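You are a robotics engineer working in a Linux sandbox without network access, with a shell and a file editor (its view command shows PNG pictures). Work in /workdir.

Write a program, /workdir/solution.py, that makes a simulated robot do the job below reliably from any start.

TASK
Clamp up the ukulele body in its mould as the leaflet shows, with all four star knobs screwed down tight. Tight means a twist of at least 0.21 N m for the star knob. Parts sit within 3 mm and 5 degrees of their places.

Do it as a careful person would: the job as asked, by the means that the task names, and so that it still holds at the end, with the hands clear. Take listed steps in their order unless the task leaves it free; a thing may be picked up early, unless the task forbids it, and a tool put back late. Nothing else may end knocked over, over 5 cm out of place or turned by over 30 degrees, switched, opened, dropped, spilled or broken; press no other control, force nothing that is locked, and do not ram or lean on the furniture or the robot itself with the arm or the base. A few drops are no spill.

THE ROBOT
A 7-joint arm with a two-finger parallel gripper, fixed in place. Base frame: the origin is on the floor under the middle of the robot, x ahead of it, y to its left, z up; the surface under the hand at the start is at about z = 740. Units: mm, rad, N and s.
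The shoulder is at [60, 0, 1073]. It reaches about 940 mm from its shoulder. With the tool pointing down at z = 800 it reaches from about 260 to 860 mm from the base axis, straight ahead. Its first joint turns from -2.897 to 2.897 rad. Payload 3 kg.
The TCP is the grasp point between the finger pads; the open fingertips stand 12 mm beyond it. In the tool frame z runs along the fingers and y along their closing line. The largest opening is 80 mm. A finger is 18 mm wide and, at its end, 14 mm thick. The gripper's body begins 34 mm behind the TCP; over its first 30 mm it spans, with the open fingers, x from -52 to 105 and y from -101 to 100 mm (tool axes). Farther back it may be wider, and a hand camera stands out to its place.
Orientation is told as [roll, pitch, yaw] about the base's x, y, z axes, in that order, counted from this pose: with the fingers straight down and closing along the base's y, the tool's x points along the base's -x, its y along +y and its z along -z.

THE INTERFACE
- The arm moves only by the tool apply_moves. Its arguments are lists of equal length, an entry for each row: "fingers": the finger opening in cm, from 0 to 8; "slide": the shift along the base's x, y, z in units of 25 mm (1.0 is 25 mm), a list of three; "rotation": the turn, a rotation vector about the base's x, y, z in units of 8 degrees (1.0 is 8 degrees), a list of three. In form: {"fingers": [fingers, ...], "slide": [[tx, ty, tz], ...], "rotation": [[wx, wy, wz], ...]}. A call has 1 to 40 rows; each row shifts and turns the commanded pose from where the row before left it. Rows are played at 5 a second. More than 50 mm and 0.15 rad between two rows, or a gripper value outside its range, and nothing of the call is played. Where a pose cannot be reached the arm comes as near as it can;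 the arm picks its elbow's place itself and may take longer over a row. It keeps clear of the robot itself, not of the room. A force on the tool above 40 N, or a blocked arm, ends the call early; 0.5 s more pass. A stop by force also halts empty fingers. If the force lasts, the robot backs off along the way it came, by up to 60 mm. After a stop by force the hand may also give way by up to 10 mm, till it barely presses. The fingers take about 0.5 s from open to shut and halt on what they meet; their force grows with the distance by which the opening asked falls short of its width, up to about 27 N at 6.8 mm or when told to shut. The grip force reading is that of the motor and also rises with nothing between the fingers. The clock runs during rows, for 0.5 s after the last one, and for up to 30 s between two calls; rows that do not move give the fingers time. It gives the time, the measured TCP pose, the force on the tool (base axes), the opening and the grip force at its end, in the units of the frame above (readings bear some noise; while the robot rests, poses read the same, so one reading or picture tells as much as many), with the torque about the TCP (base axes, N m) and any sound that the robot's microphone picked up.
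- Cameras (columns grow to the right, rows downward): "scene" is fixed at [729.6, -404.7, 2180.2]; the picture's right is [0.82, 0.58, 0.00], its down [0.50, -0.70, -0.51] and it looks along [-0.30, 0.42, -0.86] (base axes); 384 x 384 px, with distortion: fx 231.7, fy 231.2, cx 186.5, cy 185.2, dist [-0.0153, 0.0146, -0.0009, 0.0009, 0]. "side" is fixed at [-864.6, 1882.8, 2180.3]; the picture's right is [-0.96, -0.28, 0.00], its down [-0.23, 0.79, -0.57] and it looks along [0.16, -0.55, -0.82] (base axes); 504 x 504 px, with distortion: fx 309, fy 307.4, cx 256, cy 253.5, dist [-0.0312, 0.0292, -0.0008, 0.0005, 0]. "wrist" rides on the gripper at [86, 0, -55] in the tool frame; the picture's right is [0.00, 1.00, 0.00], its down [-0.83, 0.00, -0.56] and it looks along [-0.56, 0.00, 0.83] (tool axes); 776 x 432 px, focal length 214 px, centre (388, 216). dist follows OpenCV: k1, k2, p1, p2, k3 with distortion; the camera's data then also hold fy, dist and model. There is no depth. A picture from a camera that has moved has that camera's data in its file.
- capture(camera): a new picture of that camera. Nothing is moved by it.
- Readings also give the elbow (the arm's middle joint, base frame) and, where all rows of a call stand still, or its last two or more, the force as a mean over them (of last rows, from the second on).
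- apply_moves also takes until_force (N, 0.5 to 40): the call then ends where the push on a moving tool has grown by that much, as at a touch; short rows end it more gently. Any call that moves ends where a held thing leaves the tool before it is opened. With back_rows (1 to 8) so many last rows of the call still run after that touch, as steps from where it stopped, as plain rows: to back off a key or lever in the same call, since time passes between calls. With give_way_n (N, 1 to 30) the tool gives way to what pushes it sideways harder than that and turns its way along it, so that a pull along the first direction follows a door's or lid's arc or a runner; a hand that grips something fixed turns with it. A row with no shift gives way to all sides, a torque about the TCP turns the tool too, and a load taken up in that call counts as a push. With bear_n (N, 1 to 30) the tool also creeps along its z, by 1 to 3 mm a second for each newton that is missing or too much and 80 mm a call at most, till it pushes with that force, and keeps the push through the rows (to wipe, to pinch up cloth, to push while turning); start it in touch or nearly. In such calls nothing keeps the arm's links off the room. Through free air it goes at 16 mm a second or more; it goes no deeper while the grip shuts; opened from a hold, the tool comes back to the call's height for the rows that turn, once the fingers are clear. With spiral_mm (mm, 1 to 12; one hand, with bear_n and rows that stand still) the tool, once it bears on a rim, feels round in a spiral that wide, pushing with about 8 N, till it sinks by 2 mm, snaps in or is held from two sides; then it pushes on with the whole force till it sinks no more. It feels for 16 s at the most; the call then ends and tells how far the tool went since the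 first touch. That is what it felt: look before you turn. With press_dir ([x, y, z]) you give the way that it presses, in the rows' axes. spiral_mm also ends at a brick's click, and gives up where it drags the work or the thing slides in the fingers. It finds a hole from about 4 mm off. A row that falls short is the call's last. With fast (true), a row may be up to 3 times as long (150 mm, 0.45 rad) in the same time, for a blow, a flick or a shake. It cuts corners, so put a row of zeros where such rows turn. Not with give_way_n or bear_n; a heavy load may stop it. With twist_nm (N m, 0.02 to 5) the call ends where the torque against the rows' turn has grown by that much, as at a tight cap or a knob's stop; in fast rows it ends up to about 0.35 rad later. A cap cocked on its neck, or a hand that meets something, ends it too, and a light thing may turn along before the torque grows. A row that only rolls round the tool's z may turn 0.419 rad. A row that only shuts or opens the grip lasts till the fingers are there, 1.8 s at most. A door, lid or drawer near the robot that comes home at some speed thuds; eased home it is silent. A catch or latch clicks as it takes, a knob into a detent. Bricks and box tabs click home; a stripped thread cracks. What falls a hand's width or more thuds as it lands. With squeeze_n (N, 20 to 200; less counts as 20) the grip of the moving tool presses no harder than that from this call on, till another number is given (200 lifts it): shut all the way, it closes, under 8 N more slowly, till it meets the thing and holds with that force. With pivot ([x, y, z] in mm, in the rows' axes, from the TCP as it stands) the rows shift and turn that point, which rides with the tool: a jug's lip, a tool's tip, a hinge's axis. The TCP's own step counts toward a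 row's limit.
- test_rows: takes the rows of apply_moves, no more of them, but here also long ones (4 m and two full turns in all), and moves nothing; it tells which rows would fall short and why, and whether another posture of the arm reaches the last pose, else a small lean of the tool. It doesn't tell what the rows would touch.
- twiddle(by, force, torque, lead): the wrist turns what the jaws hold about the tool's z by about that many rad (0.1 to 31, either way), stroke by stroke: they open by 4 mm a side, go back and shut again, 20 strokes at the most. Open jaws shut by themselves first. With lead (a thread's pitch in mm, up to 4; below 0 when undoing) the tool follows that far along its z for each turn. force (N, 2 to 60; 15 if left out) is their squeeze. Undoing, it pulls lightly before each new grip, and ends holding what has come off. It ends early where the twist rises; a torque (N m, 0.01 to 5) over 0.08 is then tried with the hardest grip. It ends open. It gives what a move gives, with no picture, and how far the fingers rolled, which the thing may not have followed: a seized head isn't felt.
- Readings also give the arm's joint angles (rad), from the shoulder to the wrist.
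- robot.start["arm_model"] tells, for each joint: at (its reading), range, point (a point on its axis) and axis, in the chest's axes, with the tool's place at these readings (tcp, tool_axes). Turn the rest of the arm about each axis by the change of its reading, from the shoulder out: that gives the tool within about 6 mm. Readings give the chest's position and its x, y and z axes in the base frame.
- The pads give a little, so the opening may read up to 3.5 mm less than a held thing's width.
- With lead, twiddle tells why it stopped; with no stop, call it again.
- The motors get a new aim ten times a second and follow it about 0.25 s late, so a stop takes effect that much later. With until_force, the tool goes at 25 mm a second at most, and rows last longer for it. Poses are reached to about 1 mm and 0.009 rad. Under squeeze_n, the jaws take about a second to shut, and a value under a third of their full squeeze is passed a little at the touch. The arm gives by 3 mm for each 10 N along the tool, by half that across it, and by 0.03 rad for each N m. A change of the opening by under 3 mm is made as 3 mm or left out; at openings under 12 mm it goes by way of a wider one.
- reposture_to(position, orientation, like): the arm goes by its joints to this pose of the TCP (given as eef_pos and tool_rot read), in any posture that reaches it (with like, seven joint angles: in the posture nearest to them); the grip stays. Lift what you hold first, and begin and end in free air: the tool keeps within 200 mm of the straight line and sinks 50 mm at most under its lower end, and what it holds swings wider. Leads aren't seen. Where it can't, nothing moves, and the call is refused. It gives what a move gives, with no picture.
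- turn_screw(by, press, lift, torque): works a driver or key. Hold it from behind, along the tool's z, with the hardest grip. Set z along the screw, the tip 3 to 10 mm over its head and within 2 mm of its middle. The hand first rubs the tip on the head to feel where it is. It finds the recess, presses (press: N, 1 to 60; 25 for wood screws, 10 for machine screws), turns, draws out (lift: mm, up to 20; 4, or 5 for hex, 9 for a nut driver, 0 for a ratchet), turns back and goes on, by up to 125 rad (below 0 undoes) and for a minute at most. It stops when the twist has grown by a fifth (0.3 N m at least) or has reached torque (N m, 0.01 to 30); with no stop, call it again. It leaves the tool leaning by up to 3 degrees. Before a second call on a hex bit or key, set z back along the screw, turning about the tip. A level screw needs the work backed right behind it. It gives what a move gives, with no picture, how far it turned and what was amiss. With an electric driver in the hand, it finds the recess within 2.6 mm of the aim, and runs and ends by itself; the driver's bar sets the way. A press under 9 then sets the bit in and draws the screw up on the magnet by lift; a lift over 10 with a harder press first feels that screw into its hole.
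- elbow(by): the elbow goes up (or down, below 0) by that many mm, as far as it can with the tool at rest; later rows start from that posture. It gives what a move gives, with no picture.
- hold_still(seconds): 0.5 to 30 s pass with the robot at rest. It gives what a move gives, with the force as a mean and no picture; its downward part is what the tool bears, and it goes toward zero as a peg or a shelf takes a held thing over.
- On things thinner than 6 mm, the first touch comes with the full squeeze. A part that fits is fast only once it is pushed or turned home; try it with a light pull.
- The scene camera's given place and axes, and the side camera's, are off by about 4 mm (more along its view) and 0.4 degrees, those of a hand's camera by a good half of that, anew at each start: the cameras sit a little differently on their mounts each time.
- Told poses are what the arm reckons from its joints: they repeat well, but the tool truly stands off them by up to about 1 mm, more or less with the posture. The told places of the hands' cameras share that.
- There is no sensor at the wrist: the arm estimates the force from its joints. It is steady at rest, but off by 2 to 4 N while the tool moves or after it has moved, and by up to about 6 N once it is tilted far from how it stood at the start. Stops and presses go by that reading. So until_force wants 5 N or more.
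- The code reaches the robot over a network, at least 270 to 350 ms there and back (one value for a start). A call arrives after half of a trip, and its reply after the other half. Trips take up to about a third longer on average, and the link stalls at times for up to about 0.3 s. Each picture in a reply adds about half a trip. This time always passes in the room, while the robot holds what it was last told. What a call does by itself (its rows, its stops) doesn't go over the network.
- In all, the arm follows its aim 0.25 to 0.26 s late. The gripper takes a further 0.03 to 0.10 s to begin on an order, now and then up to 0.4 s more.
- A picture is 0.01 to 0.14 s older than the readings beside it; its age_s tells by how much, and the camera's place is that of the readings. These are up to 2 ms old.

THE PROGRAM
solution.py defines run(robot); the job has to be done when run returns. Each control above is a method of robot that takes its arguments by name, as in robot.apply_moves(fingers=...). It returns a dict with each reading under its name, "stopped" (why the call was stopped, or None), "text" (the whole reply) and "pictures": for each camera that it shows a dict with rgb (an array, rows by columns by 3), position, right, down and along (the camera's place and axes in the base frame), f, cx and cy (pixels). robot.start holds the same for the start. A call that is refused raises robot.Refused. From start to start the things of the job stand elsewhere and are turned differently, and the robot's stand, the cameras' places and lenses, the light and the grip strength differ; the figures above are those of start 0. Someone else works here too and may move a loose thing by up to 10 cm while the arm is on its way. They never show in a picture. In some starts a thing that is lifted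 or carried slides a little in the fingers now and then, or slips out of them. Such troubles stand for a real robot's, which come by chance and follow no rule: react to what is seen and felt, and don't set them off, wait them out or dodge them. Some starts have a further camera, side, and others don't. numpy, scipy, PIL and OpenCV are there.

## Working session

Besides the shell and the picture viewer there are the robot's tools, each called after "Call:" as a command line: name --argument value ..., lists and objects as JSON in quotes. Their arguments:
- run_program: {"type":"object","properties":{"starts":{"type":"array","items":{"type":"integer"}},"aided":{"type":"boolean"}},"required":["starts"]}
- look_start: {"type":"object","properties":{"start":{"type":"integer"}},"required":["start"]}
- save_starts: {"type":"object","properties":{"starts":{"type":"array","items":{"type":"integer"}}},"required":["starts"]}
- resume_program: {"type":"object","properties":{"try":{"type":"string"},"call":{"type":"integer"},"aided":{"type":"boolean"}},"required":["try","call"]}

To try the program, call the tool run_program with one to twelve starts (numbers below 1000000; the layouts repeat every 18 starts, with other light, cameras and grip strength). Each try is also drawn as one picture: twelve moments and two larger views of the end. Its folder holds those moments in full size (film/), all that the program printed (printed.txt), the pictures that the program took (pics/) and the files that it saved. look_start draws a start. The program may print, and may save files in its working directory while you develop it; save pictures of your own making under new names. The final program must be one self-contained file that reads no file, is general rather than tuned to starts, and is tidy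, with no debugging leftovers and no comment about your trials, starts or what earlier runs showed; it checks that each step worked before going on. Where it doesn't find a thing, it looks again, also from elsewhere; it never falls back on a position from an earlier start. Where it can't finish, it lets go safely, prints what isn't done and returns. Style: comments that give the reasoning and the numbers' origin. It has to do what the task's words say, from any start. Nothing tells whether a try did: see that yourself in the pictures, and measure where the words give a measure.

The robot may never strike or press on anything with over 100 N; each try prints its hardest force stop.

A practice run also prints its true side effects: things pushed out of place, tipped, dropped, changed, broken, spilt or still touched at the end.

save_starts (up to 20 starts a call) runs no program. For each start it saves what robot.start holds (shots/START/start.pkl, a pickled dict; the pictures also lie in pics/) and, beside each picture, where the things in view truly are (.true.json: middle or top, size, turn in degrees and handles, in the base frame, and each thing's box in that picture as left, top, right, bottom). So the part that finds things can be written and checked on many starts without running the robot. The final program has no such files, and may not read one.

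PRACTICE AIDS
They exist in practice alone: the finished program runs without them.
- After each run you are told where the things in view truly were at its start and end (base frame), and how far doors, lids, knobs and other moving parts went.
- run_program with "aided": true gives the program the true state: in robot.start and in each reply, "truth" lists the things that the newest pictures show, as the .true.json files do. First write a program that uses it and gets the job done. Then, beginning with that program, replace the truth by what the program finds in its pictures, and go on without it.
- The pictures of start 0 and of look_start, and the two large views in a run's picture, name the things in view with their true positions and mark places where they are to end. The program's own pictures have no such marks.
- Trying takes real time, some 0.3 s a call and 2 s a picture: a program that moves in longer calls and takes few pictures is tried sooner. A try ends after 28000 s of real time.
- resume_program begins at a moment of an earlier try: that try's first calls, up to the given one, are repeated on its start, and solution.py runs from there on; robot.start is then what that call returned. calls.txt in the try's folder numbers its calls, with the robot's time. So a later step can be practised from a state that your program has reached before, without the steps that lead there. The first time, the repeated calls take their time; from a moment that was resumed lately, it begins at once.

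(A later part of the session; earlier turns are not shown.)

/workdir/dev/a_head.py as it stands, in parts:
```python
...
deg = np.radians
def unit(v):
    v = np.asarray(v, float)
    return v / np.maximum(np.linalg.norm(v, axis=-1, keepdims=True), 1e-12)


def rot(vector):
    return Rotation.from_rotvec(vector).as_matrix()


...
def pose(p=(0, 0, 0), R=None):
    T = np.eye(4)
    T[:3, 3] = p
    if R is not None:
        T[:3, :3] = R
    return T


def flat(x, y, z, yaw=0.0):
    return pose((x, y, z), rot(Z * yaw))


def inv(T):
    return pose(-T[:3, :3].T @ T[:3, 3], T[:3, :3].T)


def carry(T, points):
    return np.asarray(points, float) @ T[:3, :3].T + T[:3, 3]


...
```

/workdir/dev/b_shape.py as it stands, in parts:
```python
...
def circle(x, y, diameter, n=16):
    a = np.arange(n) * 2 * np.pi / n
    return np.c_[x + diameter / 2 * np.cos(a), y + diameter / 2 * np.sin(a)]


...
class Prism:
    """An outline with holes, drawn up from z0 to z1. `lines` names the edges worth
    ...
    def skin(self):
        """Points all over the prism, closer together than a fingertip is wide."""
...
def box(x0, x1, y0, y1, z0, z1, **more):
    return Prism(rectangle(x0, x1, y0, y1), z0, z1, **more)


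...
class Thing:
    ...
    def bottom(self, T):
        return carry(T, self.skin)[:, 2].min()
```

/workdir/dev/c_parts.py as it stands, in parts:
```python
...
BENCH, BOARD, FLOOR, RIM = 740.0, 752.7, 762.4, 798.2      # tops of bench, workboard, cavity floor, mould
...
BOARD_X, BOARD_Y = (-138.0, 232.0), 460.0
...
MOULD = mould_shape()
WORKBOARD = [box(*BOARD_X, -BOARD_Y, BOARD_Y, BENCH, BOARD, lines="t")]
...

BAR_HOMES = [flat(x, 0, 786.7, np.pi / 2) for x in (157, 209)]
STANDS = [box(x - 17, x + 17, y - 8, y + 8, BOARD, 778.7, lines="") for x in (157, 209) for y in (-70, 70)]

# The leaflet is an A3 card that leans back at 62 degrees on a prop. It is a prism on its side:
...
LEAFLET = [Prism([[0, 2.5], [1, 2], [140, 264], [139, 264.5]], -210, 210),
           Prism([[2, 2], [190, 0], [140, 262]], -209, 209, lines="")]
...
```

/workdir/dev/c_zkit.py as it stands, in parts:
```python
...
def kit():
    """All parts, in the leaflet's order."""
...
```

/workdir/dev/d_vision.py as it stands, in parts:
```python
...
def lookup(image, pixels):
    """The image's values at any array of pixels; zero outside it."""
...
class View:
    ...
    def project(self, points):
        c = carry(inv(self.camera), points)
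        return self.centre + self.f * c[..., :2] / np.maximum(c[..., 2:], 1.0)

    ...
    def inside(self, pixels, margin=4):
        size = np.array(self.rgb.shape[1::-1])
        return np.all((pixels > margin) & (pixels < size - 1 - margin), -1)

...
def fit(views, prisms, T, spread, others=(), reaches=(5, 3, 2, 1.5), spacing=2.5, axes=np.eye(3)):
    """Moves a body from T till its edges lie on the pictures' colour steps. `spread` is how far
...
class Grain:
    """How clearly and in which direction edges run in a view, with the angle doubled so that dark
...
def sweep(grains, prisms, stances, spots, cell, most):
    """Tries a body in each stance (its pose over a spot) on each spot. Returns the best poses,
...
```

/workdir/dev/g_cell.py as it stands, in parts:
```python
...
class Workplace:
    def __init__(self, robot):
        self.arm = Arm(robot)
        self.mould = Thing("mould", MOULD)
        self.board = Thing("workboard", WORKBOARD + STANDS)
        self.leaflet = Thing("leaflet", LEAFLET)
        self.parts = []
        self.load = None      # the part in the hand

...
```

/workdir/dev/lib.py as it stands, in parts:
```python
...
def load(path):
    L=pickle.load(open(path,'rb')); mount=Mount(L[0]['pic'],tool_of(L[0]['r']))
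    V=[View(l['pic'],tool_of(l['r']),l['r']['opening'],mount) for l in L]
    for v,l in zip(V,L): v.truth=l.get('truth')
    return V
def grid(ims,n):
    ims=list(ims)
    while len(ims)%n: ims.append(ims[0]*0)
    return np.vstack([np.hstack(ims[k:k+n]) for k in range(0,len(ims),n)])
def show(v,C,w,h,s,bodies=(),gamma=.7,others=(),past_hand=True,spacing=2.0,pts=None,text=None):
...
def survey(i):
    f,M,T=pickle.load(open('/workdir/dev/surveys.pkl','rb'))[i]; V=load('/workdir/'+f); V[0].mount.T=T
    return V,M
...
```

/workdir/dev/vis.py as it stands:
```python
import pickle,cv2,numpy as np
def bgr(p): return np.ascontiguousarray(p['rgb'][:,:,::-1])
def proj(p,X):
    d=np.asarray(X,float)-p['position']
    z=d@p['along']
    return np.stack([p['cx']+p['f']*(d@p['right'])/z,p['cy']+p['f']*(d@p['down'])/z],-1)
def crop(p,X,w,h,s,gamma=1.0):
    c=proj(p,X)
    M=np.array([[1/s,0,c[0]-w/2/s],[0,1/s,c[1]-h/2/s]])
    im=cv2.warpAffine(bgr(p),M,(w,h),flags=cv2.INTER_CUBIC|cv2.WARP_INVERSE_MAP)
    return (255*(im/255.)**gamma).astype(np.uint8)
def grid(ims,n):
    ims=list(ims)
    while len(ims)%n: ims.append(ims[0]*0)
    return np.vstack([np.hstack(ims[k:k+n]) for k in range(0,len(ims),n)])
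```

```bash
cd /workdir; cat dev/lib.py dev/t13.py dev/x4.py dev/truth0.py
```

```text
import glob,os,pickle,sys,json
_g=globals()
for _f in sorted(glob.glob('/workdir/dev/[a-w]_*.py')):
    exec(compile(open(_f).read(),_f,'exec'),_g)
np.set_printoptions(precision=2,suppress=True,linewidth=170)
def tool_of(r): return pose(r['eef_pos'],Rotation.from_euler('xyz',r['tool_rot']).as_matrix()@DOWN)
def load(path):
    L=pickle.load(open(path,'rb')); mount=Mount(L[0]['pic'],tool_of(L[0]['r']))
    V=[View(l['pic'],tool_of(l['r']),l['r']['opening'],mount) for l in L]
    for v,l in zip(V,L): v.truth=l.get('truth')
    return V
def grid(ims,n):
    ims=list(ims)
    while len(ims)%n: ims.append(ims[0]*0)
    return np.vstack([np.hstack(ims[k:k+n]) for k in range(0,len(ims),n)])
def show(v,C,w,h,s,bodies=(),gamma=.7,others=(),past_hand=True,spacing=2.0,pts=None,text=None):
    c=v.project(np.array(C,float))
    M=np.array([[1/s,0,c[0]-w/2/s],[0,1/s,c[1]-h/2/s]])
    im=cv2.warpAffine(np.ascontiguousarray(v.rgb[:,:,::-1]),M,(w,h),flags=cv2.INTER_CUBIC|cv2.WARP_INVERSE_MAP)
    im=(255*(im/255.)**gamma).astype(np.uint8)
    def dot(p,col):
        q=(p-c)*s+[w/2,h/2]
        if np.all(np.abs(q)<1e4): cv2.circle(im,tuple(int(x) for x in np.round(q*16)),16,col,-1,cv2.LINE_AA,4)
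    for k,(b,T) in enumerate(bodies):
        e=Edges(v,b,T,list(others)+[x for j,x in enumerate(bodies) if j!=k],spacing,past_hand)
        for p in e.pixels: dot(p,(0,255,0))
    if pts is not None:
        for p in v.project(pts): dot(p,(255,0,255))
    if text: cv2.putText(im,str(text),(3,14),0,.5,(0,255,255),1,cv2.LINE_AA)
    return im
def survey(i):
    f,M,T=pickle.load(open('/workdir/dev/surveys.pkl','rb'))[i]; V=load('/workdir/'+f); V[0].mount.T=T
    return V,M
def close(path):
    D=pickle.load(open(path,'rb')); m=Mount(D['log'][0]['pic'],np.eye(4)); m.T=D['mount']
    V=[View(l['pic'],l['tool'],l['opening'],m) for l in D['log']]
    for v,l in zip(V,D['log']): v.__dict__.update({k:x for k,x in l.items() if k not in('pic','tool','opening')})
    return V,D['M']
exec(open('/workdir/dev/lib.py').read())
import time
ALL=pickle.load(open('dev/alltruth.pkl','rb')); LL=pickle.load(open('dev/leaflets.pkl','rb'))
def upto(u):
    u=unit(u); ax=np.cross(u,Z); n=np.linalg.norm(ax)
    return rot((ax/n if n>1e-6 else X)*np.arctan2(n,u[2]))
def stances(part,ups,cell):
    out=[]; r=np.linalg.norm(part.skin[:,:2],axis=1).max()
    for u in ups:
        R0=upto(u); r=np.linalg.norm((part.skin@R0.T)[:,:2],axis=1).max(); n=12*int(np.ceil(2*np.pi*r/(1.7*cell)/12))
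        for k in range(n):
            T=pose(R=rot(Z*2*np.pi*k/n)@R0); T[2,3]=-part.bottom(T)
            if all(np.trace(T[:3,:3].T@(K@tw)[:3,:3])<2.999 for K in out for tw in part.twins): out.append(T)
    return out
def spots(M,x0,x1,y0,y1,cell):
    g=np.mgrid[x0:x1:cell,y0:y1:cell].reshape(2,-1).T
    on=(g[:,0]>BOARD_X[0])&(g[:,0]<BOARD_X[1])&(np.abs(g[:,1])<BOARD_Y)
    return carry(M,np.c_[g,np.where(on,BOARD,BENCH)])
K=kit(); s54=deg(54)
for i in map(int,sys.argv[1:]):
    V,M=survey(i); known=[(MOULD,M),(WORKBOARD,M),(LEAFLET,LL[i])]+[(p.shape,M@p.home) for p in K if p.home is not None]
    for part,ups,vs,reg in ((K[2],(Z,Y,X),(7,8,9),(120,320,-450,-110)),(K[3],(Z,Y,X),(7,8,9),(120,320,-450,-110)),(K[4],(Z,Y),(7,8,9),(120,320,-450,-110)),(K[-1],(Z,-Z,Y,[0,np.sin(s54),np.cos(s54)]),(12,13,14),(-170,280,280,550))):
        t=time.time(); views=[V[k] for k in vs]
        if part in (K[2],K[-1]): G=[Grain(v,known) for v in views]
        t1=time.time(); c=sweep(G,part.shape,stances(part,ups,3),spots(M,*reg,3),3,20 if part is K[-1] else 6); t2=time.time()
        r=[fit(views,part.shape,T,[4,4,4,.15,.15,.15],known[:1]+known[2:],spacing=2) for T in c]
        tr=[t_ for t_ in ALL[i] if t_['name']==part.name]; s=''
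        for T,sh in sorted(r,key=lambda x:-x[1])[:7 if part is K[-1] else 3]:
            d=[(np.linalg.norm(T[:3,3]-t_['centre']),t_['tilt']) for t_ in tr]; d=min(d)
            s+=f" {sh:.2f}"+(f"[{d[0]:.0f}mm t{np.degrees(np.arccos(T[2,2])):.0f}/{d[1]}]" if d[0]<15 else '')
        print(i,part.name[:4],s,f'({t1-t:.0f} {t2-t1:.0f} {time.time()-t2:.0f})',flush=True)
import pickle
LOG=[]; OUT=open('log.txt','w')
np.set_printoptions(precision=2,suppress=True,linewidth=200)
def say(*a):
    print(f'[{len(LOG)}]',*[round(float(x),2) if isinstance(x,(float,np.floating)) else x for x in a],file=OUT,flush=True)
def logged(arm):
    cap=arm.robot.capture
    def look():
        r=cap(camera='wrist'); v=View(r['pictures']['wrist'],arm.opening,arm.mount); arm.tool=v.tool
        LOG.append(dict(pic=r['pictures']['wrist'],opening=arm.opening,truth=r.get('truth'))); return v
    arm.look=look
def run(robot):
    w=Job(robot); logged(w.arm)
    try:
        w.survey(); M=w.mould.T
        for p in w.parts:
            if p.home is not None: p.T=M@p.home
        w.look_at(carry(M,[220,-280,760]),250); w.look_at(carry(M,[-60,450,760]),220); w.look_at(carry(M,[150,450,760]),220)
        seen={(t['name'],tuple(t['centre'])):t for l in LOG for t in l['truth'] or [] if t['name'] in('neck block','tail block','waist spreader','star knob')}
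        for (n,c),t in seen.items():
            p=[p for p in w.parts if p.name==n and p.T is None][0]; p.T=flat(*(np.array(c)+[1,0,1]),deg(t['yaw']+(0 if 'knob' in n else 90))); p.tilt=t['tilt']
        for p in w.parts:
            if getattr(p,'tilt',0) or p.T is None: continue
            try:
                grip,seat=w.choose(p); w.take(p,grip); w.put(p,grip,seat)
            except Trouble as e:
                say('TROUBLE',p.name,e)
                if w.load: raise
    finally:
        pickle.dump(dict(log=LOG,M=w.mould.T,mount=(w.arm.mount.told,w.arm.mount.fix)),open('close.pkl','wb'))
import json,glob,numpy as np,pickle
def things(i):
    seen={}
    for f in glob.glob(f'/workdir/shots/{i}/pics/*.true.json'):
        for t in json.load(open(f))['things']:
            seen[(t['name'],tuple(t['centre']))]=t
    return list(seen.values())
def frame(i):
    T=things(i); sb=[t for t in T if t['name']=='soundboard'][0]
    a=np.radians(sb['yaw']); c,s=np.cos(a),np.sin(a); R=np.array([[c,-s],[s,c]])
    return np.array(sb['centre'][:2])-R@[32,268],a,R
if __name__=='__main__':
  for j in range(18):
    o,a,R=frame(j); o2,_,_=frame(j+18)
    print(j,o.round(),round(np.degrees(a)),'same' if np.allclose(o,o2) else o2.round())
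    for i in (j,j+18):
        print('    ',' | '.join(f"{t['name'].split()[0][:4] if 'knob' not in t['name'] else 'K'} {'%d,%d,%d'%(*(R.T@(np.array(t['centre'][:2])-o)),t['centre'][2])} y{(t['yaw']-np.degrees(a)+180)%360-180:.0f} t{t['tilt']}" for t in sorted(things(i),key=lambda t:(t['name'].replace('star','z'),t['centre'])) if t['name'] in('neck block','tail block','waist spreader','star knob','mould leaflet')))
```

View /workdir/start0/pics/000_wrist.png

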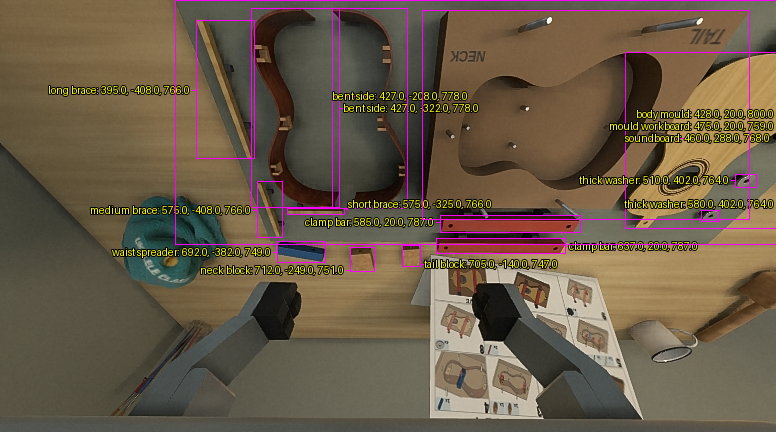

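```bash
cd /workdir; ls runs; cat dev/x2.py dev/x3.py dev/tri.py; ls runs/013*
```

```text
002_start0
003_start0
004_start0
005_start0
006_start0
008_start0
009_start13
009_start4
009_start7
010_start0
010_start1
010_start10
010_start11
010_start12
010_start14
010_start2
010_start3
010_start5
010_start6
010_start8
010_start9
011_start15
011_start16
011_start17
012_start1
012_start12
012_start8
013_start12
014_start12
014_start5
015_start12
016_start12
import pickle
def tool_of(r): return pose(r['eef_pos'],Rotation.from_euler('xyz',r['tool_rot']).as_matrix()@DOWN)
CAM=np.array([85.4,0,-55.4])
def run(robot):
    aim=tool_of(robot.start); log=[]; last=robot.start
    sb=[t for t in robot.start['truth'] if t['name']=='soundboard']
    if sb: a=deg(sb[0]['yaw']); M=flat(*sb[0]['centre'][:2],0,a)@flat(-32,-268,0)
    log.append(dict(r={k:v for k,v in last.items() if k!='pictures'},pic=last['pictures']['wrist'],truth=last['truth']))
    ch=Chain(robot.start)
    def go(B):
        nonlocal aim,last
        aim=tool_of(last)
        g=gap(aim,B); n=int(max(1,np.ceil(np.linalg.norm(g[:3])/40),np.ceil(np.linalg.norm(g[3:])/.14)))
        last=robot.apply_moves(fingers=[8]*n,slide=[list(g[:3]/n/25)]*n,rotation=[list(g[3:]/n/deg(8))]*n)
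    def view(c,yaw=0,pitch=0.4):
        R=M[:3,:3]@rot(Z*yaw)@rot(Y*pitch)@DOWN
        B=pose(carry(M,c)-R@CAM,R); go(B)
        q=robot.capture(camera='wrist')
        log.append(dict(r={k:v for k,v in last.items() if k!='pictures'},pic=q['pictures']['wrist'],truth=q.get('truth'),M=M))
    view([-40,0,1130],0,0.3); view([-40,0,1000],0,0.3); view([0,-100,1000],1.4,0.3); view([0,100,1000],-0.9,0.3)
    view([20,150,1000],0,0); view([20,-150,1000],0,0)
    view([0,-280,1020],0,0.3); view([70,-280,960],0,0.1); view([70,-400,960],0,0.1);view([70,-180,930],-.3,0.0)
    view([0,0,1050],0,0.3)
    view([-60,330,1020],0.8,0.3); view([60,330,1000],1.2,0.2); view([-60,400,960],1.2,0.3)
    pickle.dump(log,open('scan.pkl','wb'))
import pickle
LOG=[]
def logged(arm):
    cap=arm.robot.capture
    def look():
        r=cap(camera='wrist'); v=View(r['pictures']['wrist'],arm.opening,arm.mount); arm.tool=v.tool
        LOG.append(dict(pic=r['pictures']['wrist'],opening=arm.opening,truth=r.get('truth'))); return v
    arm.look=look
def run(robot):
    w=Workplace(robot); logged(w.arm)
    w.survey(); M=w.mould.T
    print(M[:3,3].round(2),np.degrees(yaw_of(M)).round(2),w.arm.mount.fix[:3,3].round(2),np.degrees(rotvec(w.arm.mount.fix[:3,:3])).round(2))
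    w.parts=[Thing('s',[box(-120,120,-400,-170,BOARD,803)],M),Thing('b',[box(140,225,-120,120,BOARD,795)],M),Thing('b',[box(-120,290,-440,520,BOARD,772)],M)]
    w.look_at(carry(M,[220,-280,760]),250); w.look_at(carry(M,[-60,450,760]),220); w.look_at(carry(M,[150,450,760]),220)
    seen={(t['name'],tuple(t['centre'])):t for l in LOG for t in l['truth'] or [] if t['name'] in('neck block','tail block','waist spreader','star knob')}
    tilts=set()
    for (n,c),t in seen.items(): w.parts.append(Thing(n,[brick(50,50,50)],pose(c)))
    for (n,c),t in seen.items():
        if (n,t['tilt']) in tilts: continue
        tilts.add((n,t['tilt']))
        for turn,pitch in ((0,.55),(1.4,0.1),(-1.4,0.1),(2.7,-.2)):
            try: w.look_at(np.array(c,float),130,turn,pitch); LOG[-1]['of']=t
            except Trouble as e: print(n,turn,e)
    pickle.dump(dict(log=LOG,M=M,mount=(w.arm.mount.told,w.arm.mount.fix)),open('close.pkl','wb'))
import sys; sys.path.insert(0,'/workdir/dev')
from vis import *
def ortho(p,z,x0,x1,y0,y1,s):
    # rows = x, cols = y
    xs=np.arange(x0,x1,1/s); ys=np.arange(y0,y1,1/s)
    G=np.stack(np.broadcast_arrays(xs[:,None],ys[None,:],z),-1)
    uv=proj(p,G).astype(np.float32)
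    return cv2.remap(bgr(p),uv[...,0],uv[...,1],cv2.INTER_CUBIC)
def ray(p,u,v):
    d=p['along']+p['right']*(u-p['cx'])/p['f']+p['down']*(v-p['cy'])/p['f']; return d/np.linalg.norm(d)
def tri(obs):
    A=np.zeros((3,3));b=np.zeros(3)
    for p,u,v in obs:
        d=ray(p,u,v);M=np.eye(3)-np.outer(d,d);A+=M;b+=M@p['position']
    return np.linalg.solve(A,b)
calls.txt
close.pkl
film
film.png
log.txt
pics
printed.txt
solution.py
```

```bash
cd /workdir; cat > dev/t14.py <<'EOF'
exec(open('/workdir/dev/lib.py').read())
V=load('runs/004_start0/scan.pkl') if 0 else None
V,M=survey(12); K=kit()
ims=[]
for c,n in (((-33,-428,765),K[5]),((147,-428,765),K[7]),((147,-345,765),K[6]),((-58,382,760),K[11]),((32,268,760),K[8])):
    C=carry(M,c); vs=sorted([v for v in V if v.inside(v.project(C),40) and lookup(v.clear_of_hand,v.project(C)[None])[0]],key=lambda v:np.linalg.norm(v.eye-C))[:2]
    for v in vs: ims.append(show(v,C,600,300,3.5,[],text=int(np.linalg.norm(v.eye-C))))
cv2.imwrite('v/a.png',grid(ims,2))
EOF
python3 dev/t14.py
```

```text
(no output)
```

View /workdir/v/a.png

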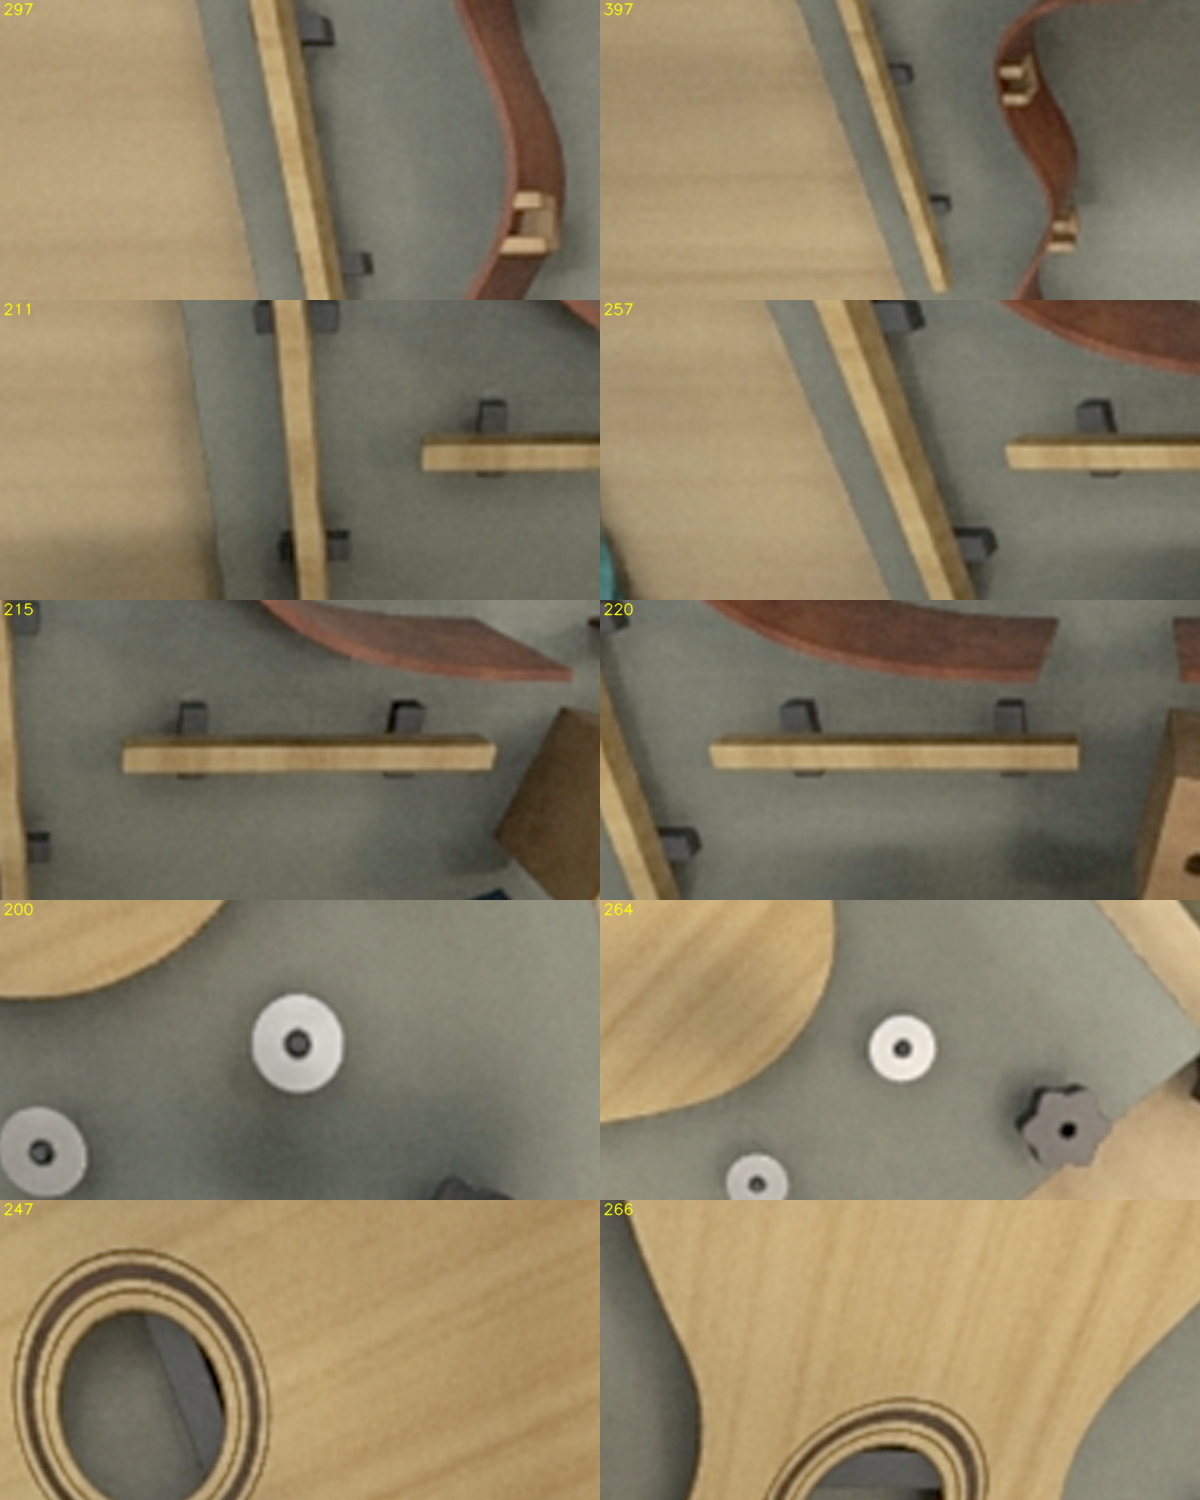

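```bash
cd /workdir; python3 - <<'EOF'
import re
p='dev/c_parts.py'; s=open(p).read()
s=s.replace('''BAR_HOMES = [flat(x, 0, 786.7, np.pi / 2) for x in (157, 209)]
STANDS = [box(x - 17, x + 17, y - 8, y + 8, BOARD, 778.7, lines="") for x in (157, 209) for y in (-70, 70)]
''','''# The workboard has fixed rests for bars, braces, soundboard and washers.
BAR_HOMES = [flat(x, 0, 786.7, np.pi / 2) for x in (157, 209)]
WASHER_HOMES = [flat(-58 + 70 * k, 382, 764.2) for k in range(4)]
RESTS = ([box(x - 17, x + 17, y - 8, y + 8, BOARD, 778.7, lines="t") for x in (157, 209) for y in (-70, 70)]
         + [box(x - 4, x + 4, -440, -416, BOARD, 760.8, lines="t") for x in (-81, 15, 112.5, 181.5)]
         + [box(135, 159, y - 4, y + 4, BOARD, 760.8, lines="t") for y in (-375, -315)]
         + [Prism(circle(*T[:2, 3], 12), BOARD, 762.7, lines="") for T in WASHER_HOMES])
''')
open(p,'w').write(s)
p='dev/g_cell.py'; s=open(p).read()
s=s.replace("WORKBOARD + STANDS","WORKBOARD + RESTS")
open(p,'w').write(s)
EOF
cat > dev/t13.py <<'EOF'
exec(open('/workdir/dev/lib.py').read())
import time
cv2.setNumThreads(1)
ALL=pickle.load(open('dev/alltruth.pkl','rb')); LL=pickle.load(open('dev/leaflets.pkl','rb'))
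def upto(u):
    u=unit(u); ax=np.cross(u,Z); n=np.linalg.norm(ax)
    return rot((ax/n if n>1e-6 else X)*np.arctan2(n,u[2]))
def stances(part,ups,cell):
    out=[]; r=np.linalg.norm(part.skin[:,:2],axis=1).max()
    for u in ups:
        R0=upto(u); r=np.linalg.norm((part.skin@R0.T)[:,:2],axis=1).max(); n=12*int(np.ceil(2*np.pi*r/(1.7*cell)/12))
        for k in range(n):
            T=pose(R=rot(Z*2*np.pi*k/n)@R0); T[2,3]=-part.bottom(T)
            if all(np.trace(T[:3,:3].T@(K@tw)[:3,:3])<2.999 for K in out for tw in part.twins): out.append(T)
    return out
def spots(M,x0,x1,y0,y1,cell):
    g=np.mgrid[x0:x1:cell,y0:y1:cell].reshape(2,-1).T
    on=(g[:,0]>BOARD_X[0])&(g[:,0]<BOARD_X[1])&(np.abs(g[:,1])<BOARD_Y)
    return carry(M,np.c_[g,np.where(on,BOARD,BENCH)])
K=kit(); s54=deg(54)
for i in map(int,sys.argv[1:]):
    V,M=survey(i); known=[(MOULD,M),(WORKBOARD+RESTS,M),(LEAFLET,LL[i])]+[(p.shape,M@p.home) for p in K if p.home is not None]
    for part,ups,vs,reg in ((K[2],(Z,Y,X),(7,8,9),(120,320,-450,-110)),(K[3],(Z,Y,X),(7,8,9),(120,320,-450,-110)),(K[4],(Z,Y),(7,8,9),(120,320,-450,-110)),(K[-1],(Z,-Z,Y,[0,np.sin(s54),np.cos(s54)]),(12,13,14),(-170,280,280,550))):
        t=time.time(); views=[V[k] for k in vs]
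        if part in (K[2],K[-1]): G=[Grain(v,known) for v in views]
        t1=time.time(); c=sweep(G,part.shape,stances(part,ups,3),spots(M,*reg,3),3,20 if part is K[-1] else 6); t2=time.time()
        r=[fit(views,part.shape,T,[4,4,4,.15,.15,.15],known[:1]+known[2:],spacing=2) for T in c]
        tr=[t_ for t_ in ALL[i] if t_['name']==part.name]; s=''
        for T,sh in sorted(r,key=lambda x:-x[1])[:8 if part is K[-1] else 3]:
            d=[(np.linalg.norm(T[:3,3]-t_['centre']),t_['tilt']) for t_ in tr]; d=min(d)
            s+=f" {sh:.2f}"+(f"[{d[0]:.0f} t{np.degrees(np.arccos(T[2,2])):.0f}/{d[1]}]" if d[0]<15 else '')
        print(i,part.name[:4],s,flush=True)
EOF
export OMP_NUM_THREADS=1 OPENBLAS_NUM_THREADS=1; time ( python3 dev/t13.py 1 2 3 4 5 6 8 > v/o1.txt & python3 dev/t13.py 9 10 11 12 14 15 16 17 > v/o2.txt; wait ); cat v/o1.txt v/o2.txt
```

```text
1 neck  0.95[1 t0/0] 0.62[4 t87/0] 0.55
1 tail  0.79[0 t89/90] 0.58 0.58[9 t89/90]
1 wais  0.98[1 t2/0] 0.59 0.58[5 t97/0]
1 star  0.91[1 t17/18] 0.90[1 t2/0] 0.87[1 t1/0] 0.86[1 t1/0] 0.85[2 t88/90] 0.74[8 t177/0] 0.70[6 t165/18] 0.68[6 t48/0]
2 neck  0.96[1 t1/0] 0.62[3 t90/0] 0.56
2 tail  0.92[1 t0/0] 0.70[6 t91/0] 0.68
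2 wais  0.94[2 t90/90] 0.80[8 t13/90] 0.64
2 star  0.93[2 t0/0] 0.93[2 t1/0] 0.88[2 t1/0] 0.88[1 t1/0] 0.70[8 t174/0] 0.70[9 t177/0] 0.69[5 t56/0] 0.67[9 t178/0]
3 neck  0.97[2 t1/0] 0.62[5 t88/0] 0.61
3 tail  0.84[3 t90/90] 0.60 0.58[7 t90/90]
3 wais  0.97[1 t2/0] 0.97[1 t2/0] 0.72[2 t99/0]
3 star  0.92[3 t0/0] 0.89[3 t2/0] 0.87 0.85[2 t53/54] 0.75[10 t178/0] 0.70[3 t1/0] 0.68 0.67[5 t53/0]
4 neck  0.90[1 t0/0] 0.57[5 t86/0] 0.55[15 t82/0]
4 tail  0.83[1 t0/0] 0.65 0.61
4 wais  0.83[1 t2/0] 0.75[6 t101/0] 0.63
4 star  0.91[1 t1/0] 0.90[1 t0/0] 0.90[2 t1/0] 0.84[1 t54/54] 0.74[7 t178/0] 0.71[9 t178/0] 0.71[8 t180/0] 0.63[3 t41/0]
5 neck  0.93[2 t0/0] 0.74[3 t85/0] 0.69[11 t2/0]
5 tail  0.86[5 t90/90] 0.58 0.57
5 wais  0.80[7 t9/10] 0.61 0.56
5 star  0.94[3 t0/0] 0.93[1 t1/0] 0.88[2 t1/0] 0.87[2 t88/90] 0.75[9 t178/0] 0.73[10 t179/0] 0.67[9 t178/0] 0.65[4 t52/0]
6 neck  0.95[1 t0/0] 0.63[7 t88/0] 0.53
6 tail  0.95[1 t2/0] 0.68 0.65
6 wais  0.98[1 t1/0] 0.69[4 t99/0] 0.63
6 star  0.94[2 t1/0] 0.93[3 t0/0] 0.93[2 t1/0] 0.91[4 t1/0] 0.77[9 t178/0] 0.75[9 t178/0] 0.72[10 t179/0] 0.68[4 t51/0]
8 neck  0.91[1 t1/0] 0.73[2 t86/0] 0.55
8 tail  0.81[1 t0/0] 0.62 0.59
8 wais  0.64[10 t5/10] 0.62[4 t104/10] 0.52
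8 star  0.88[7 t1/180] 0.84[1 t1/0] 0.84[1 t179/180] 0.77 0.75 0.70[3 t50/180] 0.64[1 t82/180] 0.62[5 t86/0]
9 neck  0.82[2 t1/0] 0.71[3 t86/0] 0.51
9 tail  0.89[1 t1/0] 0.72 0.54[14 t83/0]
9 wais  0.97[2 t90/90] 0.82[4 t12/90] 0.72
9 star  0.92[1 t1/0] 0.92[1 t2/0] 0.90[1 t1/0] 0.87[2 t179/180] 0.86[2 t1/0] 0.86[6 t1/180] 0.75[7 t178/0] 0.71[8 t179/0]
10 neck  0.96[2 t1/0] 0.67[3 t91/0] 0.53
10 tail  0.70 0.58 0.58
10 wais  0.95[2 t89/90] 0.83[4 t13/90] 0.64
10 star  0.93[6 t57/55] 0.91[6 t1/0] 0.91[5 t1/0] 0.82[5 t2/0] 0.69[6 t51/0] 0.62[4 t53/0] 0.61[6 t87/0] 0.56[2 t95/55]
11 neck  0.60 0.56 0.55
11 tail  0.95[1 t1/0] 0.65 0.64
11 wais  0.98[2 t2/0] 0.97[2 t2/0] 0.79[2 t100/0]
11 star  0.96[3 t1/0] 0.93[1 t0/0] 0.91[1 t0/0] 0.89[2 t89/90] 0.81[9 t178/0] 0.72[6 t90/90] 0.71[8 t178/0] 0.70[3 t47/0]
12 neck  0.94[2 t0/0] 0.70[2 t92/0] 0.64
12 tail  0.79[3 t0/0] 0.54 0.52
12 wais  0.89[1 t1/0] 0.73[5 t7/0] 0.65[3 t102/0]
12 star  0.94[2 t3/0] 0.91[2 t1/0] 0.87[2 t2/0] 0.86[2 t1/0] 0.75[7 t177/0] 0.73[1 t36/0] 0.69[7 t179/0] 0.66[2 t53/0]
14 neck  0.90[2 t0/0] 0.69[2 t86/0] 0.48
14 tail  0.88[3 t90/90] 0.61 0.61
14 wais  0.95[1 t2/0] 0.73[5 t101/0] 0.65
14 star  0.91[2 t0/0] 0.89[1 t3/0] 0.88[1 t2/0] 0.88[3 t0/0] 0.73[9 t179/0] 0.72[8 t179/0] 0.70[9 t180/0] 0.61[4 t55/0]
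15 neck  0.96[0 t1/0] 0.60[6 t87/0] 0.59
15 tail  0.93[1 t0/0] 0.65 0.62
15 wais  0.95[1 t3/0] 0.73[7 t3/0] 0.67[4 t100/0]
15 star  0.92[0 t2/0] 0.90[1 t0/0] 0.90[1 t0/0] 0.86[2 t59/57] 0.74[7 t178/0] 0.73[7 t178/0] 0.70[3 t54/0] 0.68[7 t180/0]
16 neck  0.87[1 t0/0] 0.53[2 t90/0] 0.46
16 tail  0.77[2 t1/0] 0.43 0.41
16 wais  0.91[3 t1/0] 0.91[2 t1/0] 0.56[7 t94/0]
16 star  0.91[1 t0/0] 0.88[1 t2/0] 0.88[1 t17/17] 0.69[8 t179/0] 0.67[7 t178/0] 0.61[8 t82/17] 0.61[3 t55/0] 0.60[4 t49/0]
17 neck  0.89[2 t1/0] 0.80[3 t94/0] 0.58[13 t85/0]
17 tail  0.95[1 t1/0] 0.61 0.59[8 t94/0]
17 wais  0.95[2 t2/0] 0.60[6 t101/0] 0.58
17 star  0.90 0.90 0.84[3 t89/90] 0.80 0.71 0.69 0.69[7 t88/90] 0.62
real	4m12.961s
user	7m50.911s
sys	0m0.653s
```

```bash
cd /workdir; cat > dev/t14.py <<'EOF'
exec(open('/workdir/dev/lib.py').read())
ALL=pickle.load(open('dev/alltruth.pkl','rb'))
ims=[]
for i,c,k in ((10,(220,-280,750),8),(11,(220,-280,750),8),(8,(220,-280,750),8),(5,(220,-280,750),8),(16,(50,420,750),13),(17,(50,420,750),13),(8,(50,420,750),13),(3,(50,420,750),13)):
    V,M=survey(i); tr=[t for t in ALL[i] if t['name'] in('neck block','tail block','waist spreader','star knob')]
    print(i,[(t['name'][:4],carry(inv(M),t['centre']).round().astype(int).tolist(),t['tilt']) for t in tr])
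    ims.append(show(V[k],carry(M,c),760,340,1.7,[],pts=np.array([t['centre'] for t in tr]),text=i))
cv2.imwrite('v/a.png',grid(ims,2))
EOF
python3 dev/t14.py
```

```text
10 [('neck', [204, -380, 778], 0), ('tail', [272, -209, 759], 90), ('wais', [261, -263, 749], 90), ('star', [-98, 402, 762], 0), ('star', [-4, 428, 762], 0), ('star', [57, 472, 752], 55), ('star', [144, 450, 762], 0)]
11 [('neck', [288, -229, 764], 90), ('tail', [216, -372, 778], 0), ('wais', [226, -167, 765], 0), ('star', [-135, 414, 762], 0), ('star', [-89, 424, 762], 0), ('star', [30, 488, 753], 90), ('star', [70, 524, 749], 0)]
8 [('neck', [192, -226, 778], 0), ('tail', [227, -161, 778], 0), ('wais', [265, -421, 760], 10), ('star', [-52, 507, 749], 180), ('star', [223, 400, 762], 0)]
5 [('neck', [222, -185, 778], 0), ('tail', [268, -367, 747], 90), ('wais', [259, -292, 760], 10), ('star', [-92, 483, 753], 90), ('star', [-24, 432, 762], 0), ('star', [-136, 479, 749], 0), ('star', [95, 438, 762], 0)]
16 [('neck', [159, -204, 778], 0), ('tail', [253, -396, 765], 0), ('wais', [229, -193, 765], 0), ('star', [-131, 389, 762], 0), ('star', [-3, 471, 752], 21), ('star', [47, 431, 762], 0), ('star', [172, 473, 751], 17)]
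17 [('neck', [263, -381, 765], 0), ('tail', [263, -274, 765], 0), ('wais', [180, -205, 765], 0), ('star', [-5, 471, 753], 90), ('star', [-155, 391, 753], 90)]
8 [('neck', [192, -226, 778], 0), ('tail', [227, -161, 778], 0), ('wais', [265, -421, 760], 10), ('star', [-52, 507, 749], 180), ('star', [223, 400, 762], 0)]
3 [('neck', [191, -242, 778], 0), ('tail', [279, -251, 747], 90), ('wais', [228, -348, 765], 0), ('star', [-150, 305, 752], 54), ('star', [-5, 455, 762], 0), ('star', [48, 432, 762], 0)]
```

View /workdir/v/a.png

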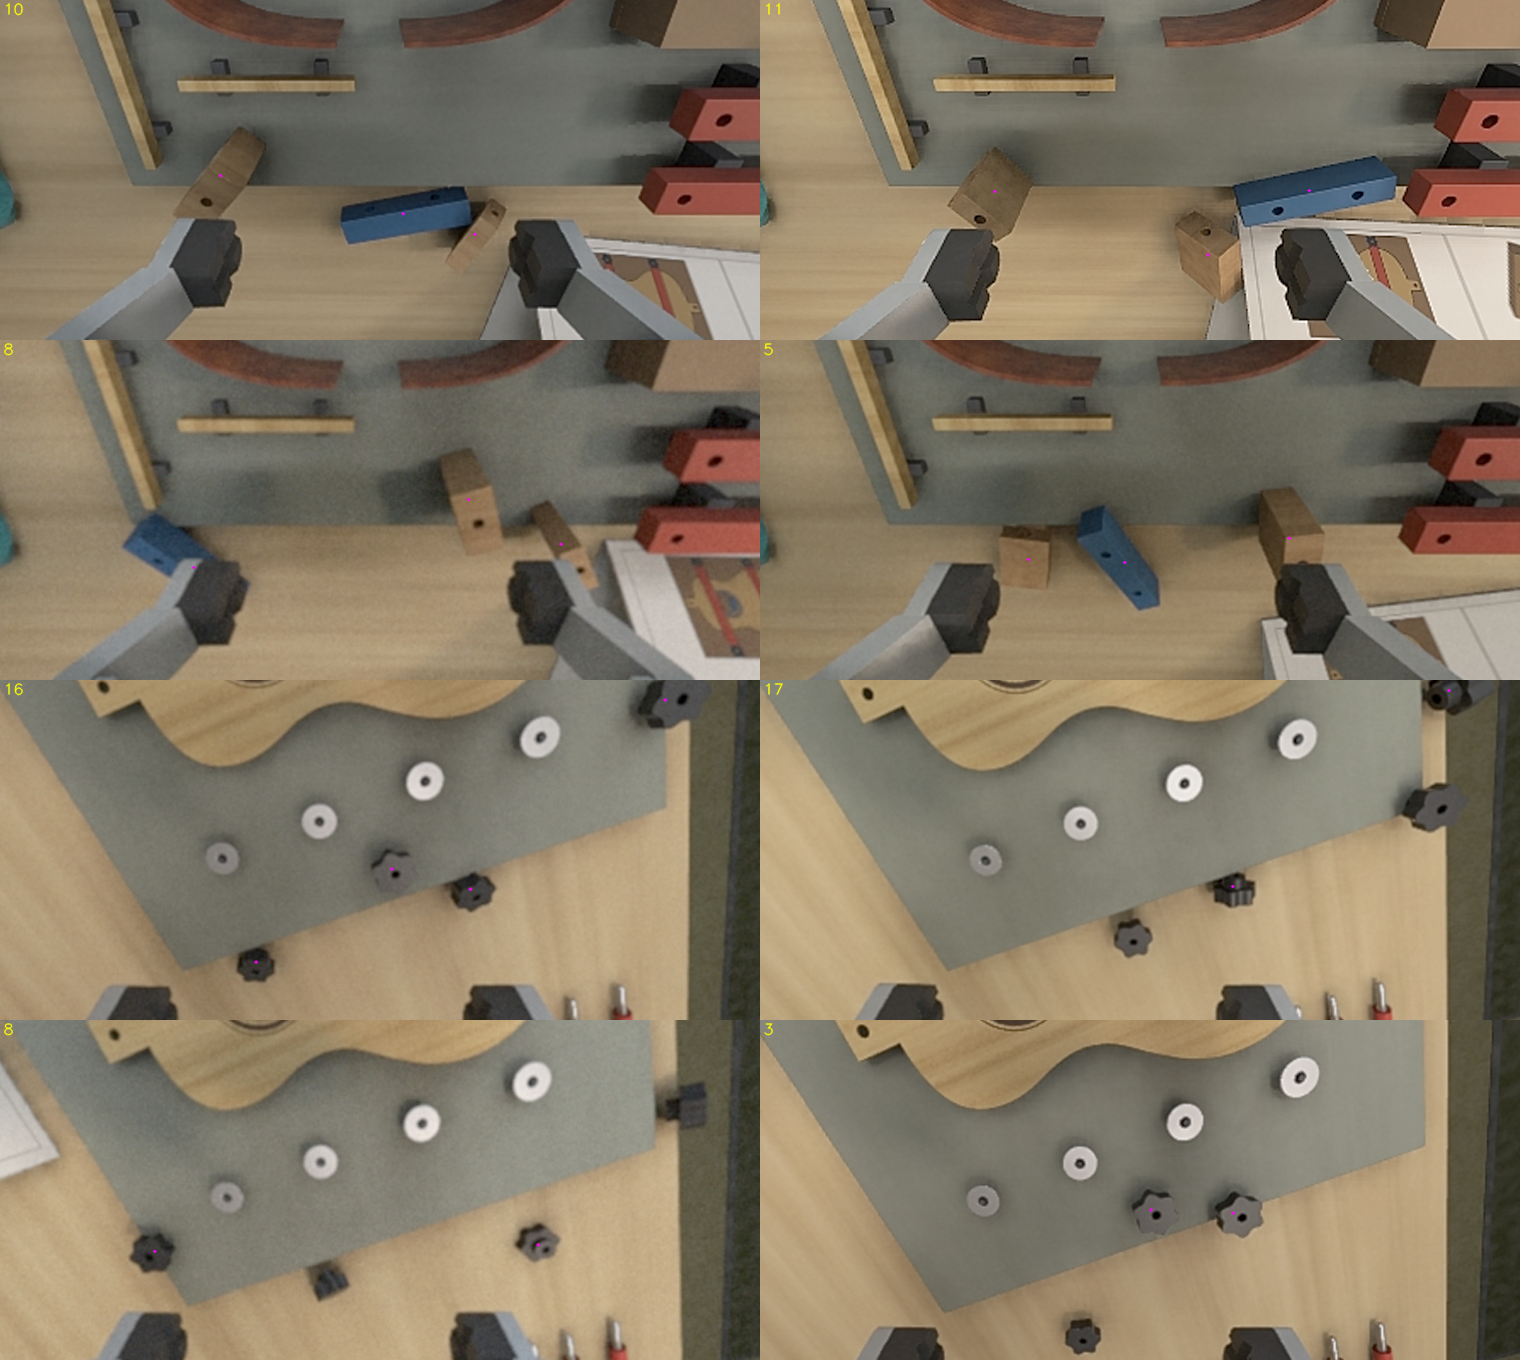

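```bash
cd /workdir; cat > dev/t14.py <<'EOF'
exec(open('/workdir/dev/lib.py').read())
ALL=pickle.load(open('dev/alltruth.pkl','rb')); K=kit()
ims=[]
for i,part in ((10,K[3]),(11,K[2])):
    V,M=survey(i); t=[t for t in ALL[i] if t['name']==part.name][0]; print(t)
    views=[V[k] for k in (7,8,9)]
    r=[fit(views,part.shape,pose(t['centre'],rot(Z*a)@rot(Y*np.pi/2)),[4,4,4,.15,.15,.15],spacing=2) for a in deg(np.arange(0,180,10))]
    T,sh=max(r,key=lambda x:x[1]); print(sh,T)
    for v in views: ims.append(show(v,t['centre'],400,400,4.5,[],text=i))
    for v in views: ims.append(show(v,t['centre'],400,400,4.5,[(part.shape,T)],text=i))
cv2.imwrite('v/a.png',grid(ims,3))
EOF
python3 dev/t14.py
```

```text
{'name': 'tail block', 'centre': [664.0, 398.0, 759.0], 'size': [14.0, 36.0, 49.0], 'yaw': 110.0, 'tilt': 90, 'foot_top_z': [740.0, 778.0], 'box': [96, 57, 101, 63]}
0.4585714285714286 [[ -0.12  -0.21   0.97 663.63]
 [ -0.     0.98   0.21 399.44]
 [ -0.99   0.02  -0.12 760.38]
 [  0.     0.     0.     1.  ]]
{'name': 'neck block', 'centre': [760.0, 394.0, 764.0], 'size': [22.0, 44.0, 49.0], 'yaw': 144.0, 'tilt': 90, 'foot_top_z': [740.0, 788.0], 'box': [251, 286, 265, 298]}
0.6437994722955145 [[  0.    -1.     0.07 759.28]
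 [ -0.02   0.07   1.   393.78]
 [ -1.    -0.01  -0.02 765.2 ]
 [  0.     0.     0.     1.  ]]
```

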